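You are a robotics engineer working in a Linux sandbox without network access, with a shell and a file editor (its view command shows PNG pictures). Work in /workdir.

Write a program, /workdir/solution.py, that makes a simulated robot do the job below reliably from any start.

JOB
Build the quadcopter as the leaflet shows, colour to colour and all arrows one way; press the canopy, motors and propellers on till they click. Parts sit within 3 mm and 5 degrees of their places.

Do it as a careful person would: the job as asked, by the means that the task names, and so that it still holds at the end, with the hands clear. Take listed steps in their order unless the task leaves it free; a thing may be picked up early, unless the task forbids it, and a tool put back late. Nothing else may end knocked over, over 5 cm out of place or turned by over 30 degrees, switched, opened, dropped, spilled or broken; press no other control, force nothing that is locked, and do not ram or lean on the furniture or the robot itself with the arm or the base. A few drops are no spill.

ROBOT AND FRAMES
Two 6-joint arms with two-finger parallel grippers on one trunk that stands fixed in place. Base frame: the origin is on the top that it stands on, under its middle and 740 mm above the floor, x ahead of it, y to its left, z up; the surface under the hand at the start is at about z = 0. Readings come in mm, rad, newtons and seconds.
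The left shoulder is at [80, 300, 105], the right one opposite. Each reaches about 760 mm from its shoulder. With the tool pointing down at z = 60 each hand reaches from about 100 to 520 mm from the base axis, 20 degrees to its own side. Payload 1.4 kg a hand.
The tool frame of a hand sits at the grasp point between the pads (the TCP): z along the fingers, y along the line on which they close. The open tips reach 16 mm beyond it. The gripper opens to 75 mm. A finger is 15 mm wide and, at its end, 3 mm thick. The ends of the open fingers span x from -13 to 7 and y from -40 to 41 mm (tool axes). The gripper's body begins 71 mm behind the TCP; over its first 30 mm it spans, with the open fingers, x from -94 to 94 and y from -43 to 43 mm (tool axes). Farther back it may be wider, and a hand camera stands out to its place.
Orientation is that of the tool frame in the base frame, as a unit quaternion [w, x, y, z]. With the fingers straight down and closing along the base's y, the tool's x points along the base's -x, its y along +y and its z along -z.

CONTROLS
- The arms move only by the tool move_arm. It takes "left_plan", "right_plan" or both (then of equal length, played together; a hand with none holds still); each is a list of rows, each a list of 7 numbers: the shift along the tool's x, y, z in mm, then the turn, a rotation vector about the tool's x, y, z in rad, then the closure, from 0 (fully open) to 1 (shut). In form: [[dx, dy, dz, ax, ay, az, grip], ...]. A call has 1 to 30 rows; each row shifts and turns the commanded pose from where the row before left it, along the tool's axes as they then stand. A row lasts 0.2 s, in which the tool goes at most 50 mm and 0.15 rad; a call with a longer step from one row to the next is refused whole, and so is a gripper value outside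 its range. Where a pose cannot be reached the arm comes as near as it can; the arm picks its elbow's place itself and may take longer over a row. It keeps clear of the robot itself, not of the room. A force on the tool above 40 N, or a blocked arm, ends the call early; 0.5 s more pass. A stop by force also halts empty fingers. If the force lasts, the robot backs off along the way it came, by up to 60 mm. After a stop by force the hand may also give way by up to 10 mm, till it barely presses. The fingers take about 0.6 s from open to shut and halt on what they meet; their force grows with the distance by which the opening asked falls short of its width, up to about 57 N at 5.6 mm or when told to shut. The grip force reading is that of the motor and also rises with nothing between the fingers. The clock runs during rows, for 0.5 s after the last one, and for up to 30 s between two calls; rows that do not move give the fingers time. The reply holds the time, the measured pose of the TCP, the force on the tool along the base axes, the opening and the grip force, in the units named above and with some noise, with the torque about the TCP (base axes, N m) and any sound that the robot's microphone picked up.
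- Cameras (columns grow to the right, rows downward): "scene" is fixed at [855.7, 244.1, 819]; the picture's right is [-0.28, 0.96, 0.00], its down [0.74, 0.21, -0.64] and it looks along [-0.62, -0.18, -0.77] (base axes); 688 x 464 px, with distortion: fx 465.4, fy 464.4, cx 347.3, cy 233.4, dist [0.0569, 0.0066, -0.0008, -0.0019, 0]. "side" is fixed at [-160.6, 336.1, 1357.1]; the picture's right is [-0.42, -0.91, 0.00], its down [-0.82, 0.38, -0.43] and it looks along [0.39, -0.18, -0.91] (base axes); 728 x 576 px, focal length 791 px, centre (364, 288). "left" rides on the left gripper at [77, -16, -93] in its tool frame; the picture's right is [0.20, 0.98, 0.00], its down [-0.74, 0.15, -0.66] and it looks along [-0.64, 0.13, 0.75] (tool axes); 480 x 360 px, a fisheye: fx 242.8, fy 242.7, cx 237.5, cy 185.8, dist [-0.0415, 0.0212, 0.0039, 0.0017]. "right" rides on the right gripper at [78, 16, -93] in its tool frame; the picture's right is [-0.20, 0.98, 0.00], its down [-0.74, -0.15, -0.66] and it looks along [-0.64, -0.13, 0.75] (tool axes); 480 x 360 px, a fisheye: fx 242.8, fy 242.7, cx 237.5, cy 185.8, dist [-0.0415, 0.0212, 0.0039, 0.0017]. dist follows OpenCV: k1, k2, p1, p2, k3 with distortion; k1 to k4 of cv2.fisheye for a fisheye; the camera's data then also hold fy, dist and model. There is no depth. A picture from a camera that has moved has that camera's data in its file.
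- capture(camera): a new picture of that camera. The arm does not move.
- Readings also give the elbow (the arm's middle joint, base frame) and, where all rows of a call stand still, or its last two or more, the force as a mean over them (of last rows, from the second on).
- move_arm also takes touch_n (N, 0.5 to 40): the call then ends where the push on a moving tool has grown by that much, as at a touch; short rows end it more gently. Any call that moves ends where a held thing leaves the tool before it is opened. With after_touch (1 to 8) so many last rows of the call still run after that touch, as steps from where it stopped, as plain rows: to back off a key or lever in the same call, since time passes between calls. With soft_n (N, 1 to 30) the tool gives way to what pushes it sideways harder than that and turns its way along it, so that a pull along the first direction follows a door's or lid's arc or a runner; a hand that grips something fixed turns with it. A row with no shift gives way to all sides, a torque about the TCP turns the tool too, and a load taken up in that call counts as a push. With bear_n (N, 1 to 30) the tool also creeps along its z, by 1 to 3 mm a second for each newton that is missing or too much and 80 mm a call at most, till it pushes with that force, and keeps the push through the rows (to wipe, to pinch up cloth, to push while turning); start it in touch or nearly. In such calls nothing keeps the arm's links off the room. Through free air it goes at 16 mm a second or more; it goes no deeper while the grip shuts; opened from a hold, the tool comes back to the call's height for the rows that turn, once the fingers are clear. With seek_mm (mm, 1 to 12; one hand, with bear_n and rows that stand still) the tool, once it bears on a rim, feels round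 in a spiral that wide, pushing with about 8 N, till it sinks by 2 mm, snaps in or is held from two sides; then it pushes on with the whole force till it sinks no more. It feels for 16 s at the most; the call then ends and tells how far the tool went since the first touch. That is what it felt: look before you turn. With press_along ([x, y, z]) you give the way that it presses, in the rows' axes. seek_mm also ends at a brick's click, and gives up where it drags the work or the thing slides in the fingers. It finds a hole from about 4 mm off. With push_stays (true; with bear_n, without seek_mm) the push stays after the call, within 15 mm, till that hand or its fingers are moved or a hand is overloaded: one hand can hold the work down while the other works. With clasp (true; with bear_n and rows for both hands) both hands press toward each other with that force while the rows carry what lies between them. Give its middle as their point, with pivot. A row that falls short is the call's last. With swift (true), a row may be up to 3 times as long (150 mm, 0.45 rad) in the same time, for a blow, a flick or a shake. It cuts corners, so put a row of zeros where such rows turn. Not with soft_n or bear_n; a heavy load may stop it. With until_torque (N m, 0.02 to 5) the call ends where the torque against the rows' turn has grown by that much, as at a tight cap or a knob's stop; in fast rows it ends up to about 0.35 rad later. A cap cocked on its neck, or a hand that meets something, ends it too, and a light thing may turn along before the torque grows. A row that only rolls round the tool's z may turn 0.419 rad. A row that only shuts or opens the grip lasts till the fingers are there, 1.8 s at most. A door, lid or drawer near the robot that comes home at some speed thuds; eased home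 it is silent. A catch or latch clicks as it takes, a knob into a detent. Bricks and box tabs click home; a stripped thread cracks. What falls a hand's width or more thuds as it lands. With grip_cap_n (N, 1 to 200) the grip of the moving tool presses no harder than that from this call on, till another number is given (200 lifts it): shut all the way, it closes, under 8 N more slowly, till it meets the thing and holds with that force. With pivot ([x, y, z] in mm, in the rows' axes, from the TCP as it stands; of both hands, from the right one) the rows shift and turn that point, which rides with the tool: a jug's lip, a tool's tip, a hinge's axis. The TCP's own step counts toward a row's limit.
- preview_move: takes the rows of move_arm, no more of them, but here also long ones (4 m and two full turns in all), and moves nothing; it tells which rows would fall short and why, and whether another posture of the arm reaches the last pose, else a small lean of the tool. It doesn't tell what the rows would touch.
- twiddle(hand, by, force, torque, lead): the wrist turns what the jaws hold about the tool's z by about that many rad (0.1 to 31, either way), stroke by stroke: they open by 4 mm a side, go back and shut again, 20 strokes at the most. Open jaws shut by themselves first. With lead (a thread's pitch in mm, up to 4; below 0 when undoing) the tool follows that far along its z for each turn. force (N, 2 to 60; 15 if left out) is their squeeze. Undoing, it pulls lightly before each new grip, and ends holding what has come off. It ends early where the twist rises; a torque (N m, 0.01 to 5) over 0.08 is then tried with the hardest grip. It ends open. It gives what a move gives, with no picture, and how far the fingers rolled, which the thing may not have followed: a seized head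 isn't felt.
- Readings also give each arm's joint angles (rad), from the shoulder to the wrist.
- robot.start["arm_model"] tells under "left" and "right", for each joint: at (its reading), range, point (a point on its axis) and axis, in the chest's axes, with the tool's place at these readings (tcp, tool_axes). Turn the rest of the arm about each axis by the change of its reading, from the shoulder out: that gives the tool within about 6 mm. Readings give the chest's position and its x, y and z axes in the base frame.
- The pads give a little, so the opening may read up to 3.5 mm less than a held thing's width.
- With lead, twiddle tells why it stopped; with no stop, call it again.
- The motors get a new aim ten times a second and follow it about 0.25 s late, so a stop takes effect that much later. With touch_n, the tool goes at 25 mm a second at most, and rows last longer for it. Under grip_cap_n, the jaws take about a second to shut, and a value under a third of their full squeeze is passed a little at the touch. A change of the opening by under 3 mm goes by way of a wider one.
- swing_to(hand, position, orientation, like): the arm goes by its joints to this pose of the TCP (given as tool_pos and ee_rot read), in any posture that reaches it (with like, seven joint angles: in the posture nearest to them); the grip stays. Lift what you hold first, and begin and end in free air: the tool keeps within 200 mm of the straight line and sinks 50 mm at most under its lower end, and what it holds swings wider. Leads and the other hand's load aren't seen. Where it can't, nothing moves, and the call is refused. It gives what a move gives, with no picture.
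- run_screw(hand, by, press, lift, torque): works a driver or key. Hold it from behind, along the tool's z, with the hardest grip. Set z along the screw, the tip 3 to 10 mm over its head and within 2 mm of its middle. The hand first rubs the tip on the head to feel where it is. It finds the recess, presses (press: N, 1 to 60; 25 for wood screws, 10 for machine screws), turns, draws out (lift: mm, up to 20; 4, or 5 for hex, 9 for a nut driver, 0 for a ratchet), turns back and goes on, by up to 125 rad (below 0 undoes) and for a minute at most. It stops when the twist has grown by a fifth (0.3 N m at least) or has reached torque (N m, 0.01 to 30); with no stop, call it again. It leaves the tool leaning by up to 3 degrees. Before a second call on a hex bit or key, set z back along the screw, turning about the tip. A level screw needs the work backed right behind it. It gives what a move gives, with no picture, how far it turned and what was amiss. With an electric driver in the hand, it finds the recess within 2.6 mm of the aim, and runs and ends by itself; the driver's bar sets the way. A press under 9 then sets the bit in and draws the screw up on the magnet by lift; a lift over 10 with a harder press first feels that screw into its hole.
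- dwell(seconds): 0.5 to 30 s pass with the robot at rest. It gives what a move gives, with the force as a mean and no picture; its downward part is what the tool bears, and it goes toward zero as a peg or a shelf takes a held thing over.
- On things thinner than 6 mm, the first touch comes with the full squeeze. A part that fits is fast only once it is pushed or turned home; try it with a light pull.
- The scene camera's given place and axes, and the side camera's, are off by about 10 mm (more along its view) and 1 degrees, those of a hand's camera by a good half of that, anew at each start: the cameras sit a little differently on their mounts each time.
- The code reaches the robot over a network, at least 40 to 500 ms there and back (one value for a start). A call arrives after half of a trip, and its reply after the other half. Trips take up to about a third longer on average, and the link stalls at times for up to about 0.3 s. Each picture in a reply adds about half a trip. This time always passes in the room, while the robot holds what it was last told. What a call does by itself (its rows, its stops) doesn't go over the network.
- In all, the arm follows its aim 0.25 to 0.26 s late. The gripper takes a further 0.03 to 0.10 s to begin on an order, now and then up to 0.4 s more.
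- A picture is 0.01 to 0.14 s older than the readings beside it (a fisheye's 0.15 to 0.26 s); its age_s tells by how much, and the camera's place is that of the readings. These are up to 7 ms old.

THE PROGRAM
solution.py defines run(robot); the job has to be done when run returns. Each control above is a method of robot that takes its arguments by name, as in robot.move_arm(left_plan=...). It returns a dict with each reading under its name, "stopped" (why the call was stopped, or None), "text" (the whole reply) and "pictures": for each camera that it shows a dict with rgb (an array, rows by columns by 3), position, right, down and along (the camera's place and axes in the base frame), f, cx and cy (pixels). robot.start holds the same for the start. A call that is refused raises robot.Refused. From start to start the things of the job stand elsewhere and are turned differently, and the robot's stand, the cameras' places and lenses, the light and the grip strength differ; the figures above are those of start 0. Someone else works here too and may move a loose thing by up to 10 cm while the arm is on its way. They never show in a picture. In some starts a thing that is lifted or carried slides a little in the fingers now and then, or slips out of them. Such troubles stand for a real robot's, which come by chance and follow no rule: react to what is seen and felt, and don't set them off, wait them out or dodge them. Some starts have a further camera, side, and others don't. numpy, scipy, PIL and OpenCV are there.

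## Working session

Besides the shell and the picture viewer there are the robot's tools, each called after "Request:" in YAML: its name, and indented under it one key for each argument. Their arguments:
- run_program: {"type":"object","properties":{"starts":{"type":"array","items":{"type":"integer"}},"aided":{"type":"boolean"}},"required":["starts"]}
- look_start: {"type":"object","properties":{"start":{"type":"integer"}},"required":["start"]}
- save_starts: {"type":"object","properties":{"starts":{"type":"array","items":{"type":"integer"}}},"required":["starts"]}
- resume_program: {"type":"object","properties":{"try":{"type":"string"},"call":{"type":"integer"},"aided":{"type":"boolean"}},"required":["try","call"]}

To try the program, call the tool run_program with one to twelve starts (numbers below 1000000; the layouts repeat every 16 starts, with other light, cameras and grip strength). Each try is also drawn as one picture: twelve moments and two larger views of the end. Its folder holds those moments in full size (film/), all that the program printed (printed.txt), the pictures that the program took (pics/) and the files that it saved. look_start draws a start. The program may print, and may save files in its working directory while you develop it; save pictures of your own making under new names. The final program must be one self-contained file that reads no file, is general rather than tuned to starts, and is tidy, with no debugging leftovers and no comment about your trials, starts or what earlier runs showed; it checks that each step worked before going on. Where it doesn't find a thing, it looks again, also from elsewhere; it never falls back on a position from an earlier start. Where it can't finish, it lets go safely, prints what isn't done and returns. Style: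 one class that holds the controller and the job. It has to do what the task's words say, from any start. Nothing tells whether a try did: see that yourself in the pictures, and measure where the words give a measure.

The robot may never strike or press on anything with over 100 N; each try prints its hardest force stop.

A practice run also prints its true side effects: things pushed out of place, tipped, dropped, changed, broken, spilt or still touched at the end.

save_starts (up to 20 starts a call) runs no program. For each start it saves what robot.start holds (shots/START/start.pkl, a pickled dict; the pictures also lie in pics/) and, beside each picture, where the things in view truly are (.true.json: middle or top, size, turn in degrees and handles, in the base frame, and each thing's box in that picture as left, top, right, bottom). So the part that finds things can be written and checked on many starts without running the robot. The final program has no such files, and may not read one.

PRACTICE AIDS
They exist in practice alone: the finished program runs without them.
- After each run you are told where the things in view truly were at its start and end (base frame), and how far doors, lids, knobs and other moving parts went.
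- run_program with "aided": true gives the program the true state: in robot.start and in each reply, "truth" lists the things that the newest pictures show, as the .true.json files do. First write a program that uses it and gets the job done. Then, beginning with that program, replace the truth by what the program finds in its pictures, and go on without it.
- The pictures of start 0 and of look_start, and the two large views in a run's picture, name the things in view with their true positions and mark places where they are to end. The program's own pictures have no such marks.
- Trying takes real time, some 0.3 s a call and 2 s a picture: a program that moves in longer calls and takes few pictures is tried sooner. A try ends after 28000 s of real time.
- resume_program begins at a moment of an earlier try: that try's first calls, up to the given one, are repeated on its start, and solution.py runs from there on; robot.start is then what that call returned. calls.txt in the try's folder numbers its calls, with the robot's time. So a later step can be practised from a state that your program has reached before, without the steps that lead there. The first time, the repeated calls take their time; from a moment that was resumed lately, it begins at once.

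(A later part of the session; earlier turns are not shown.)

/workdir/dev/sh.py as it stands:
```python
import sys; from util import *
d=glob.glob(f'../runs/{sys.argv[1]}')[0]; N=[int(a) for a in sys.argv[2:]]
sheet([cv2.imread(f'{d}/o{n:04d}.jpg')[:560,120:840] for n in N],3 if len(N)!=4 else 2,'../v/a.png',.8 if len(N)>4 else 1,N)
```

```bash
cd /workdir/dev; cat > lg <<'EOF'
#!/bin/bash
# lg run from to : compact log
awk -v a=$2 -v b=$3 '$1+0>=a {p=1} $1+0>b {p=0} p' /workdir/runs/*$1/dbg.txt | sed -E 's/ +/ /g; s/\[ /[/g; s/insert>//; s/>move//; s/ sd \[.*//; s/ \([0-9.]+s\)//; s/ frame \[.*//' | cut -c1-${4:-170}
EOF
chmod +x lg; ./lg 020_start18 128 150; echo; ./lg 020_start18 306 372; cd ../runs; grep -c . 020*/dbg.txt; grep heard 020*/dbg.txt | sed -E 's/\[.*heard//; s/020_//; s/.dbg.txt//' | tr '\n' ';'
```

```text
128 l enter>settle [359.4 -40.9 80.3] w 54.1 F [0 0 2] rel [-0.8 -0.5 29.5] tilt 0.1 yaw 0.1
129 l enter>confirm LOOK fr81 ca69 rmo94 gmo78 ypr?47 bpr85
 local [2.4 0.1 34.8] [-0.4 -0.7 -0. ]
 TRUE [-1. -0.1] [45.0, 90.0] tilt 0 yaw 0.0
130 l enter>line_up [360.2 -43. 80.5] w 54.1 F [-3 3 -2] rel [1.3 0.7 29.8] tilt 0.3 yaw 0.0
131 l enter>line_up [360.4 -43. 81.6] w 54.1 F [-1 2 -2] rel [1.3 1.1 30.8] tilt 0.5 yaw -0.0
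132 l enter>line_up [360.7 -41.5 81.8] w 54.1 F [0 0 0] rel [-0.4 1.2 31. ] tilt 0.6 yaw 0.2
133 l enter>line_up [360.5 -42.6 82.1] w 54.1 F [-3 3 -2] rel [1. 1.1 31.4] tilt 0.4 yaw -0.1
134 l enter [359.6 -42.9 72.7] w 54.1 F [-1 2 -1] rel [0.9 -0.3 21.9] tilt 0.8 yaw -0.2
135 l enter>lower [358.9 -41.9 62.8] w 54.1 F [5 -4 2] rel [-0.2 -1.1 12. ] tilt 0.9 yaw -0.2
136 l enter>lower [358.3 -41.6 52.6] w 54.1 F [4 -6 1] rel [-0.5 -1.8 1.8] tilt 1.0 yaw -0.2
137 l enter>lower [359.7 -42.1 52.3] w 54.1 F [2 -2 2] rel [-0. -0.3 1.5] tilt 0.7 yaw -0.1
138 l fasten>press [360. -41.8 52.1] w 54.1 F [1 -1 4] rel [-0.2 0.1 1.3] tilt 0.6 yaw -0.1
139 l fasten>press [359.8 -41.9 51.8] w 54.1 F [2 -3 7] rel [-0.2 -0.1 1. ] tilt 0.7 yaw -0.1
140 l fasten>press [359.5 -42.4 51.1] w 54.1 F [0 1 8] rel [0.3 -0.4 0.3] tilt 0.7 yaw -0.2
141 l fasten>press [359.4 -42.4 50.4] w 54.1 F [0 0 11] rel [0.3 -0.4 -0.4] tilt 0.7 yaw -0.3
142 l fasten>press [359.4 -42. 49.5] w 54.1 F [-3 5 15] rel [-0.1 -0.4 -1.3] tilt 0.8 yaw -0.3
143 l fasten>press [359.8 -42.1 51.8] w 54.1 F [2 -2 1] rel [0.1 0.2 1. ] tilt 0.5 yaw -0.2
144 l fasten>bears_frame [360.1 -41.7 57.5] w 54.1 F [-3 4 -3] rel [-0.4 0.5 6.7] tilt 0.6 yaw -0.2
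146 l fasten>bears_frame [359.9 -42.3 54.5] w 54.1 F [0 -2 1] rel [0.3 0.3 3.7] tilt 0.5 yaw -0.2
!! pull test canopy False
148 l let_go>set_fingers [359.3 -42. 52.1] w 66.0 F [2 -2 1] 
149 l let_go [356.2 -40.5 75. ] w 66.0 F [0 2 -2] 
150 l let_go>rise [355.4 -40.8 96.5] w 66.0 F [-4 4 -2] 

306 l pick>confirm LOOK rpr92 ypr87
307 l pick>settle [343.7 327.5 42.2] w 26.4 F [-1 1 2] 
308 l pick>confirm LOOK rpr91 ypr76
309 l pick>settle [343.4 325.9 20.9] w 26.4 F [-1 0 2] 
310 l pick>set_fingers [343.4 326.3 20.3] w 11.9 F [0 0 4] 
311 l pick>rise [342.3 326.4 97.5] w 11.9 F [-3 -1 -4] 
312 l pick LOOK rpr90 ypr83
 local [-0.1 -0.1 20.4] [-0.5 -0.1 0.2]
314 l travel [303.1 23. 98.8] w 11.9 F [-2 3 -2] rel [2.2 -4.1 40.2] tilt 0.1 yaw 44.9
315 l confirm LOOK fr71 rpr54 gpr66
 local [-0.1 -0. 20.4] [-0.6 -0.1 0.2]
 TRUE [2.3 -1.4] [79.0, 95.0] tilt 1 yaw 226.0
316 l enter>settle [305.4 24.1 71.5] w 11.9 F [4 -6 3] rel [0.4 -1.6 12.9] tilt 0.2 yaw 44.8
317 l enter>set_fingers [305.3 24.5 70.3] w 12.5 F [1 -1 1] rel [0. -1.7 11.8] tilt 0.2 yaw 44.7
318 l enter>confirm LOOK fr62 rpr51 gpr66
 local [-0.1 -0. 20.3] [-0.7 -0.2 0.3]
 TRUE [1.4 -2.5] [50.0, 67.0] tilt 1 yaw 225.0
319 l enter>line_up [307.1 24.5 69.9] w 12.5 F [0 -1 1] rel [-0.2 0.4 11.4] tilt 0.8 yaw 44.3
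320 l enter [306.2 25.1 64.1] w 12.5 F [-1 0 1] rel [-0.9 -0.8 5.6] tilt 1.0 yaw 44.3
321 l enter>lower [307.1 25.8 60.6] w 12.5 F [2 -4 2] rel [-1.7 -0. 2.1] tilt 0.9 yaw 44.4
322 l fasten>press [306.2 24.8 58.7] w 12.5 F [0 1 2] rel [-0.6 -0.8 0.2] tilt 1.0 yaw 44.2 heard: snap
323 l fasten>press [306.2 25.2 58.9] w 12.5 F [-1 2 -1] rel [-1. -0.8 0.4] tilt 0.9 yaw 44.3
324 l let_go>set_fingers [306.4 25.2 58.9] w 24.4 F [-1 0 0] 
325 l let_go [306.7 27.4 81. ] w 24.4 F [-6 6 -4] 
326 l let_go>rise [305.3 27.9 91.3] w 24.4 F [-2 1 -2] 
327 l LOOK fr66 rpr85 gpr70
 TRUE [0.2 -0.6] [38.0, 55.0] tilt 0 yaw 225.0
== SITS red propeller True [-0.6 -0.4 0.9] tilt 0.7 yaw 44.5
328 l pick>plan>choose>take_turn>park>travel [223.4 416.6 131.7] w 24.4 F [4 2 2] 
== PICK green propeller right [150.5 -5.3 -0.2] tilt 0.4 lean 0 0 q [1.1 0.2 2. 0.9 1.5 1.5]
330 r pick>travel [148.9 -6.2 93.5] w 75.0 F [-1 -3 -3] 
331 r pick>confirm LOOK fr78 gpr94
332 r pick>settle [150.5 -5. 42. ] w 26.2 F [0 0 3] 
333 r pick>confirm LOOK fr58 gpr98
334 r pick>settle [150.7 -4.6 20.5] w 26.2 F [0 0 3] 
335 r pick>set_fingers [151.5 -4.8 19.3] w 11.9 F [0 1 3] 
336 r pick>rise [151.9 -5.5 97.4] w 11.9 F [-1 1 -2] 
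337 r pick LOOK fr78 gpr94
 local [0.6 0. 19.5] [0.5 0.2 0.1]
339 r travel [297.6 -98.6 97.8] w 11.9 F [-4 -2 -2] rel [-0.2 0.6 40.1] tilt 0.1 yaw -60.4
340 r confirm LOOK fr83 gpr68 bpr97
 local [0.6 0.1 19.4] [0.7 0.1 -0. ]
 TRUE [0.4 2.2] [78.0, 95.0] tilt 0 yaw 120.0
341 r enter>settle [296.6 -98.9 71.2] w 11.9 F [1 0 2] rel [0.1 -0.2 13.6] tilt 0.2 yaw -59.9
342 r enter>set_fingers [296.7 -99.4 70.4] w 12.5 F [-1 0 1] rel [0.5 -0.1 12.8] tilt 0.1 yaw -59.6
343 r enter>confirm LOOK fr73 gpr62 bpr93
 local [0.6 0.1 19.4] [0.7 0. -0. ]
 TRUE [0.6 0.2] [51.0, 67.0] tilt 1 yaw 121.0
344 r enter>line_up [297.6 -97.9 69.9] w 12.5 F [0 0 -1] rel [-1.1 0.7 12.3] tilt 0.3 yaw -59.5
345 r enter [296.5 -99.3 61.7] w 12.5 F [-2 -1 -1] rel [0.8 -0.8 4.1] tilt 1.5 yaw -59.6
346 r enter>lower [295.9 -98.6 58.6] w 12.5 F [0 1 3] rel [0.1 -1.3 1. ] tilt 1.4 yaw -59.4
347 r fasten>press [296. -98.6 58.3] w 12.5 F [0 0 4] rel [0.1 -1.3 0.6] tilt 1.5 yaw -59.5
348 r fasten>press [297.3 -99.4 57.3] w 12.5 F [1 1 5] rel [0.8 0.1 -0.3] tilt 1.4 yaw -59.7 heard: snap, pop
349 r fasten>press [296.6 -98.7 57.5] w 12.5 F [-1 0 0] rel [0.2 -0.7 -0.1] tilt 1.5 yaw -59.6
350 r fasten>bears_frame [296.5 -98.1 62.6] w 12.5 F [1 0 -3] rel [-0.4 -0.8 5. ] tilt 1.4 yaw -59.4
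352 r fasten>bears_frame [296. -98. 59.] w 12.5 F [0 0 2] rel [-0.4 -1.4 1.4] tilt 1.6 yaw -59.4
!! pull test green propeller False
354 r fasten>set_fingers [296.1 -98.7 57.3] w 28.6 F [-1 1 2] rel [0.2 -1.2 -0.3] tilt 1.6 yaw -59.5
355 r fasten>settle [296.3 -98.3 50.4] w 28.6 F [0 -1 2] rel [-0.1 -1.2 -7.2] tilt 2.0 yaw -59.4
356 r fasten>set_fingers [296.3 -98.7 49.1] w 15.4 F [2 1 3] rel [0.3 -1.1 -8.5] tilt 2.0 yaw -59.5
357 r fasten>press [296. -98.6 48.7] w 15.4 F [1 0 2] rel [0.2 -1.4 -8.8] tilt 2.1 yaw -59.4 heard: snap
358 r fasten>press [295.8 -98.7 48.9] w 15.4 F [-1 -2 0] rel [0.4 -1.7 -8.7] tilt 2.1 yaw -59.4
359 r fasten>set_fingers [295.6 -98.5 48.9] w 29.5 F [-2 -1 0] rel [0.2 -1.8 -8.7] tilt 2.1 yaw -59.5
360 r fasten>settle [297. -97.4 58.9] w 29.5 F [-1 -1 -4] rel [-1.1 -0.5 1.3] tilt 1.7 yaw -59.4
361 r fasten>set_fingers [298.3 -97.7 60.3] w 12.5 F [0 0 0] rel [-0.9 1. 2.7] tilt 1.4 yaw -59.6
362 r fasten>press [297.9 -96.8 60. ] w 12.5 F [1 0 4] rel [-1.8 0.5 2.3] tilt 1.4 yaw -59.4
363 r fasten>press [298.5 -97.4 59.7] w 12.5 F [0 1 5] rel [-1.3 1.2 2.1] tilt 1.3 yaw -59.6
364 r fasten>press [298.8 -97.7 59.4] w 12.5 F [1 1 7] rel [-1. 1.4 1.8] tilt 1.4 yaw -59.6
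365 r fasten>press [298.5 -97.9 57.7] w 12.5 F [-2 -1 6] rel [-0.7 1.1 0.1] tilt 1.7 yaw -59.6 heard: pop
366 r fasten>press [297.9 -97.9 58.7] w 12.5 F [-3 -2 0] rel [-0.6 0.4 1.1] tilt 1.8 yaw -59.6
367 r fasten>bears_frame [298.5 -97.6 64.3] w 12.5 F [1 0 -3] rel [-1. 1. 6.7] tilt 1.6 yaw -59.6
369 r fasten>bears_frame [297.4 -97.6 59.5] w 12.5 F [-1 0 2] rel [-0.8 -0.1 2. ] tilt 2.1 yaw -59.5
!! pull test green propeller False
371 r let_go>set_fingers [297.4 -97.5 59.4] w 24.6 F [1 0 2] 
372 r let_go [298.6 -97. 83.3] w 24.6 F [0 1 -3] 
020_start18/dbg.txt:773
020_start25/dbg.txt:478
020_start29/dbg.txt:500
start18:180 r fasten>press : snap;start18:210 l fasten>press : snap;start18:241 r fasten>press : snap;start18:270 r fasten>press : snap;start18:297 r fasten>press : snap;start18:322 l fasten>press : snap;start18:348 r fasten>press : snap, pop;start18:357 r fasten>press : snap;start18:365 r fasten>press : pop;start18:407 r fasten>press : snap;start18:449 l fasten>press : snap, pop;start18:459 l fasten>press : snap;start18:471 l fasten>bears_frame>move : pop;start18:511 l fasten>press : snap;start18:523 l fasten>bears_frame>move : pop;start18:565 l fasten>press : snap;start18:576 l fasten>bears_frame>move : pop;start18:618 l fasten>press : snap;start18:631 l fasten>bears_frame>move : pop;start18:660 r insert>enter>lower>move : snap, pop;start18:671 r fasten>press : snap;start25:119 l fasten>press : snap;start25:144 l fasten>press : snap;start25:170 l fasten>press : snap;start25:194 l fasten>press : snap;start25:228 l fasten>press : snap;start25:253 l fasten>press : snap;start25:281 r fasten>press : snap;start25:311 l fasten>press : snap, pop;start25:322 l fasten>press : snap;start25:332 l fasten>bears_frame>move : pop;start25:371 l fasten>press : snap;start25:412 r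 insert>enter>lower>move : snap;start29:246 r fasten>press : snap;start29:274 l fasten>press : snap;start29:302 r fasten>press : snap;start29:327 l fasten>press : snap;start29:352 r fasten>press : snap;start29:379 r insert>enter>lower>move : snap;start29:408 r fasten>press : snap;start29:434 l insert>enter>lower>move : snap;start29:461 r fasten>press : snap;
```

```bash
cd /workdir/dev; ./lg 020_start18 151 152; ./lg 020_start18 168 181; echo; ./lg 020_start18 443 450;  ./lg 020_start18 657 661; ./lg 020_start25 305 312; echo;  ./lg 020_start29 37 170 | grep -v "settle\|local" | awk '/preview/{n++; if(n>3) next} {print}' | cut -c1-200
```

```text
151 l LOOK fr89 ca93 gmo77 ypr?30 bpr81
 TRUE [-0. 0.] [17.0, 62.0] tilt 0 yaw 0.0
152 l pick>plan>choose>take_turn>park>travel [223.1 415.6 129.3] w 66.0 F [3 1 2] 
== PICK canopy right [362.2 -42.1 18.3] tilt 0.2 lean 0 0 q [0.6 0.6 1.3 1.2 1.5 0.7]
168 r enter>settle [364.4 -42.4 76.2] w 54.1 F [7 6 0] rel [0.2 1.1 25.2] tilt 0.3 yaw 0.1
169 r enter>settle [362.6 -43.2 76.9] w 54.1 F [5 4 0] rel [1.3 -0.8 26. ] tilt 0.6 yaw 0.0
170 r enter>confirm LOOK fr93 ca87 rmo90 ypr?15 bpr81
 local [0.3 0.1 34.8] [-0. -0.1 -0. ]
 TRUE [1.1 -0.9] [41.0, 86.0] tilt 0 yaw 0.0
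171 r enter>settle [361.6 -42. 77. ] w 54.1 F [0 0 -2] rel [0.2 -1.9 26. ] tilt 0.6 yaw 0.2
172 r enter>settle [362.7 -42.3 77.9] w 54.1 F [1 0 -2] rel [0.3 -0.8 27. ] tilt 0.5 yaw -0.1
173 r enter>line_up [364.2 -43. 77.7] w 54.1 F [-7 -4 -3] rel [0.9 0.8 26.7] tilt 0.3 yaw -0.0
174 r enter>line_up [363.2 -41.9 77.9] w 54.1 F [1 1 1] rel [-0.4 -0.3 27. ] tilt 0.5 yaw -0.1
175 r enter>line_up [363.8 -42.5 77.6] w 54.1 F [1 0 0] rel [0.3 0.3 26.6] tilt 0.4 yaw 0.1
176 r enter [362.7 -41.9 71.7] w 54.1 F [-3 -2 0] rel [0.1 -1.1 20.7] tilt 1.2 yaw 0.3
177 r enter>lower [363.2 -42.3 66.6] w 54.1 F [2 1 2] rel [0.4 -0.6 15.6] tilt 1.1 yaw 0.1
178 r enter>lower [363.8 -41.8 60.6] w 54.1 F [2 2 2] rel [-0.2 0.1 9.6] tilt 0.9 yaw 0.1
179 r enter>lower [363.7 -41.2 52.3] w 54.1 F [2 1 3] rel [-0.8 -0. 1.3] tilt 0.9 yaw 0.2
180 r fasten>press [363.8 -41. 51.5] w 54.1 F [-1 -1 4] rel [-1. 0.1 0.5] tilt 0.8 yaw 0.2 heard: snap
181 r fasten>press [364.6 -42.3 52.4] w 54.1 F [-5 -4 -3] rel [0.3 1. 1.4] tilt 0.9 yaw -0.0

443 l enter>set_fingers [422.5 21.1 72.2] w 12.5 F [-1 1 -2] rel [-0.7 -1.5 11.2] tilt 0.3 yaw 45.0
444 l enter>confirm LOOK fr60 ypr70 bpr61
 local [0.9 0.2 24.7] [0.8 4. 5.3]
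 TRUE [-0.6 -0.2] [47.0, 65.0] tilt 6 yaw 225.0
445 l enter>line_up [423.2 20.6 72. ] w 12.5 F [0 -1 1] rel [-0.1 -0.5 11. ] tilt 0.2 yaw 44.6
446 l enter>line_up [423.9 19.8 71.6] w 12.5 F [0 1 0] rel [0.7 0.4 10.7] tilt 0.4 yaw 44.6
447 l enter [423.7 19.8 68.6] w 12.5 F [-5 3 0] rel [0.7 -0.1 7.7] tilt 0.1 yaw 44.6
448 l enter>lower [422.6 19.4 62.4] w 12.5 F [1 1 4] rel [1.2 -1.1 1.4] tilt 0.1 yaw 44.5
449 l fasten>press [423.4 19.7 61.3] w 12.3 F [2 -1 6] rel [0.7 -0.2 0.3] tilt 0.3 yaw 44.5 heard: snap, pop
450 l fasten>press [423.9 20. 61.5] w 12.3 F [1 -1 1] rel [0.4 0.3 0.5] tilt 0.4 yaw 44.4
657 r enter>line_up [412.2 -108.8 77. ] w 12.3 F [-1 0 0] rel [-1.4 1. 13.5] tilt 1.1 yaw -61.1
658 r enter>line_up [411.8 -109.4 77. ] w 12.3 F [0 0 1] rel [-0.6 0.7 13.6] tilt 1.0 yaw -61.4
659 r enter [411.2 -109.7 68.4] w 12.3 F [-2 -1 0] rel [0. -0.3 4.8] tilt 0.4 yaw -61.4
660 r enter>lower [411.2 -109.9 63.5] w 12.3 F [1 0 5] rel [0.2 -0.4 -0.1] tilt 0.5 yaw -61.4 heard: snap, pop
661 r fasten>press [411.4 -109.5 63.7] w 12.1 F [1 0 -1] rel [-0.2 -0.2 0.1] tilt 0.4 yaw -61.3
305 l enter>confirm LOOK fr70 ypr39
 local [0.6 -0.1 20.5] [0.2 -0.7 0. ]
 TRUE [0.4 0.8] [51.0, 68.0] tilt 1 yaw -75.0
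306 l enter>line_up [203.5 121.6 70.1] w 12.4 F [-1 0 0] rel [0.8 -3. 12. ] tilt 0.5 yaw -74.9
307 l enter>line_up [202.3 123.3 70.9] w 12.4 F [2 -1 1] rel [-0. -0.9 12.8] tilt 0.2 yaw -74.9
308 l enter [202.1 123.9 63. ] w 12.4 F [0 1 1] rel [-0.4 0.4 5. ] tilt 2.0 yaw -74.8
309 l enter>lower [201.8 123.9 59.3] w 12.4 F [0 1 3] rel [-0.6 0.4 1.4] tilt 2.2 yaw -74.9
310 l fasten>press [202.4 124.4 59. ] w 12.4 F [0 0 3] rel [0.1 0.9 1.1] tilt 2.3 yaw -74.8
311 l fasten>press [202.6 124.1 58.1] w 12.4 F [0 0 4] rel [0.2 0.6 0.2] tilt 2.3 yaw -74.8 heard: snap, pop
312 l fasten>press [203. 124.4 58.2] w 12.4 F [-1 1 0] rel [0.6 0.8 0.3] tilt 2.4 yaw -74.7

37 r look_from LOOK ca53 gmo?78 bmo77 ypr?28
39 l find>look_from>travel [214. 229.5 140.8] w 75.0 F [2 0 -1] 
40 l find>look_from LOOK fr?14 ba93 bo?41 ca?25 rmo84 gmo?22 ymo69 rpr93 ypr?19
42 l find>look_from>travel [199.6 397.5 140.2] w 75.0 F [2 2 1] 
43 l find>look_from LOOK ba?33 ca?14 gmo?29 ymo64 ypr?22
45 l find>look_from>travel [75.2 130.2 139.6] w 75.0 F [2 -3 1] 
46 l find>look_from LOOK ba?53 bo?49 ca?26 rmo89 rpr62 ypr?32
48 l find>look_from>travel [336.9 188.4 150.4] w 75.0 F [-3 0 -2] 
49 l find>look_from LOOK fr72 ba?25 bo67 ca?16 gmo?67 ymo80 ypr90
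51 l find>look_from>travel [351. 370.7 149.3] w 75.0 F [-4 -1 -3] 
52 l find>look_from LOOK ba?28 ymo84 ypr85
53 l find>look_from>choose>take_turn>park>travel [228. 415.2 130.8] w 74.9 F [1 -1 2] 
55 r find>look_from>travel [216.9 -45.6 150.4] w 75.0 F [-1 -2 -2] 
56 r find>look_from LOOK fr76 bo?41 ca50 rmo63 gmo57 rpr97 gpr93
57 r find>look_from>choose>take_turn>park>travel [223.5 -416.8 129.4] w 75.0 F [3 -2 1] 
59 l find>look_from>travel [216.6 47.5 149.4] w 75.0 F [-2 3 -2] 
60 l find>look_from LOOK fr80 bo64 gmo?38 rpr89 gpr91 bpr94
62 l find>look_from>travel [365.9 218.4 169.4] w 75.0 F [-4 1 -3] 
63 l find>look_from LOOK fr65 ba?30 bo65 ca?28 gmo?38 ypr94
65 l find>look_from>travel [376. 354.5 168.2] w 75.0 F [-3 0 -2] 
66 l find>look_from LOOK ba?23 ypr86
68 l find>look_from>travel [304.5 97. 169.6] w 75.0 F [-3 2 -3] 
69 l find>look_from LOOK fr74 bo66 gmo60 gpr80 ypr83
71 l find>look_from>travel [321.1 483.7 169.6] w 75.0 F [-3 -3 -2] 
72 l find>look_from LOOK ba?37
73 l find>look_from>choose>take_turn>park>travel [224.3 417.3 129.9] w 74.9 F [2 -2 2] 
75 r find>look_from>travel [304.8 -96.3 168.6] w 75.0 F [-3 -4 -6] 
76 r find>look_from LOOK fr80 bo?45 ca56 gmo72
78 r find>look_from>travel [73.4 -130.3 139.9] w 75.0 F [1 2 1] 
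79 r find>look_from LOOK bo?15 ca?22 gmo?56 bmo64 rpr94 gpr87 bpr97
81 r find>look_from>travel [335.8 -185.8 149.5] w 75.0 F [-4 -1 -2] 
82 r find>look_from LOOK fr79 bo?51 ca58 gmo85
84 r find>look_from>travel [214.1 -228.4 139.5] w 75.0 F [3 1 2] 
85 r find>look_from LOOK fr74 ca?46 gmo66 bmo76 rpr86 gpr97 bpr94
87 r find>look_from>travel [366.5 -217.8 169.3] w 75.0 F [-3 0 -3] 
88 r find>look_from LOOK fr69 bo?40 ca56 gmo81
90 r find>look_from>travel [198.3 -399.6 140.9] w 75.0 F [3 -3 2] 
91 r find>look_from LOOK ca53 bmo78
93 r find>look_from>travel [349.9 -374.5 150.2] w 75.0 F [-4 1 -3] 
94 r find>look_from LOOK bo?13 ca59 gmo70
96 r find>look_from>travel [374.9 -355.6 169.4] w 75.0 F [3 -1 3] 
97 r find>look_from LOOK bo?15 ca90 gmo?44
99 r find>look_from>travel [322.7 -480.4 169. ] w 75.0 F [-2 1 -3] 
100 r find>look_from LOOK
101 r find>look_from>choose>take_turn>park>travel [223.3 -417. 130.2] w 75.0 F [0 0 2] 
103 l find>look_from>travel [212.9 228.6 140.4] w 75.0 F [2 1 1] 
104 l find>look_from LOOK ba67 bo57 rmo65 rpr92 ypr92
105 l pick>plan>choose>take_turn>park>travel [223.7 415.7 130.1] w 75.0 F [0 -1 -1] 
106 preview right hand would fall short: row 15 (row 15: the arm would meet the other arm; short by 23.0 mm and 0.017 rad; another posture of the arm reaches the last pos
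107 preview right hand would fall short: row 11, 12, 13, 14, 15, 16, 17 (row 11: the arm would meet the other arm; short by 46.0 mm and 0.07 rad; no clear posture reaches
108 preview right hand would fall short: row 13, 14, 15 (row 13: the arm would meet the other arm; short by 3.0 mm and 0.0 rad; another posture of the arm reaches the las
== PICK battery left [162. 284. 0.3] tilt 0.2 lean 0 25 q [0.5 -0.2 2.5 1.1 1.9 0.6]
112 l pick>travel [162.9 277.1 110.3] w 75.0 F [4 1 1] 
113 l pick>confirm LOOK ba72 bo?51 rmo88 ymo66
115 l pick>confirm LOOK ba79 rmo87
118 l pick>set_fingers [168. 277.2 32.3] w 0.0 F [1 0 1] 
!! battery: the fingers missed the battery
119 l recover>set_fingers [167.8 276.9 32.2] w 30.0 F [0 0 1] 
120 l recover>rise [169.4 277. 109.7] w 30.0 F [-1 -1 -4] 
122 l recover LOOK ba73 bo?48 rmo90 ymo70
124 l find>look_from>travel [213.3 230.4 139.5] w 74.5 F [2 -2 2] 
125 l find>look_from LOOK ba83 bo?41 rmo85 ymo71 rpr94
126 l pick>plan>choose>take_turn>park>travel [222.9 416.4 129.4] w 74.5 F [3 1 2] 
== PICK battery left [157.6 304.8 1.1] tilt 1.1 lean 30 32 q [-0.3 0.2 2.3 1.2 1.4 -0.2]
134 l pick>travel [164.2 307.4 99.4] w 74.5 F [4 0 0] 
135 l pick>confirm LOOK ba78 bo?46 rmo82 rpr89
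137 l pick>confirm LOOK ba97 bo?46 rmo86 rpr56
139 l pick>set_fingers [164.3 309.2 27.4] w 28.0 F [0 -2 2] 
140 l pick>rise [167.5 308.9 104. ] w 27.9 F [1 0 -1] 
141 l pick LOOK ba96 bo?48 rmo84 rpr86
!! put down battery
144 l put_down>travel [200. -45.7 104.4] w 27.9 F [1 6 -2] 
146 l put_down>lower [199.7 -42.8 28.4] w 27.9 F [0 0 2] 
147 l put_down>press [200. -42.7 28.5] w 27.9 F [0 1 1] 
148 l put_down>let_go>set_fingers [200.2 -42.7 28.5] w 39.8 F [1 1 0] 
149 l put_down>let_go [191. -49.9 50.4] w 39.8 F [0 3 -2] 
150 l put_down>let_go>rise [191.1 -49.9 91.8] w 39.8 F [0 0 -2] 
151 l put_down LOOK fr84 ba71 ca?43 rmo67 gmo74 bmo73 rpr92 gpr80 bpr91
152 l pick>plan>choose>take_turn>park>travel [223.3 416.1 130.1] w 39.8 F [4 1 1] 
== PICK battery right [204.5 -38.6 0.6] tilt 0.1 lean 0 0 q [1. 0.3 1.9 0.9 1.6 0.6]
154 r pick>travel [206.4 -38.4 94.6] w 75.0 F [-1 -4 -2] 
155 r pick>confirm LOOK fr74 ba96 bo60 ca?44 rmo64 gmo70 bmo74 rpr99 gpr90 bpr?91
157 r pick>confirm LOOK fr81 ba?0L bo?20 ca?46 rmo70 gmo69 bmo77 rpr97 gpr81
!! battery: the battery is not where it was last seen
158 r recover>rise [204.9 -39.8 92. ] w 37.0 F [0 1 -2] 
160 r recover LOOK fr74 ba?84L ca?44 rmo69 gmo61 bmo74 rpr99 gpr87 bpr87
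161 r find>look_from>choose>take_turn>park>travel [223.4 -414.6 129.2] w 37.0 F [3 -1 2] 
163 l find>look_from>travel [217.5 45.5 150.2] w 74.8 F [-2 3 -2] 
164 l find>look_from LOOK fr74 ba77 bo66 rpr94 gpr89 bpr97
165 l find>look_from>choose>take_turn>park>travel [223.9 414.6 130.3] w 74.8 F [4 1 1] 
167 r find>look_from>travel [219.1 -47.9 147.8] w 75.0 F [0 0 0] 
168 r find>look_from LOOK fr77 ba72 bo?39 ca52 rmo66 gmo54 rpr96 gpr92
== PICK battery right [248. 26.2 1. ] tilt 0.9 lean 0 0 q [1. 0.6 1.4 1.1 1.6 0.6]
170 r pick>travel [248.7 27.7 95. ] w 75.0 F [-4 -5 -2] 
```

```bash
cd /workdir/dev; python sh.py 020_start29 82 91 97 104 137 155
```

```text
(no output)
```

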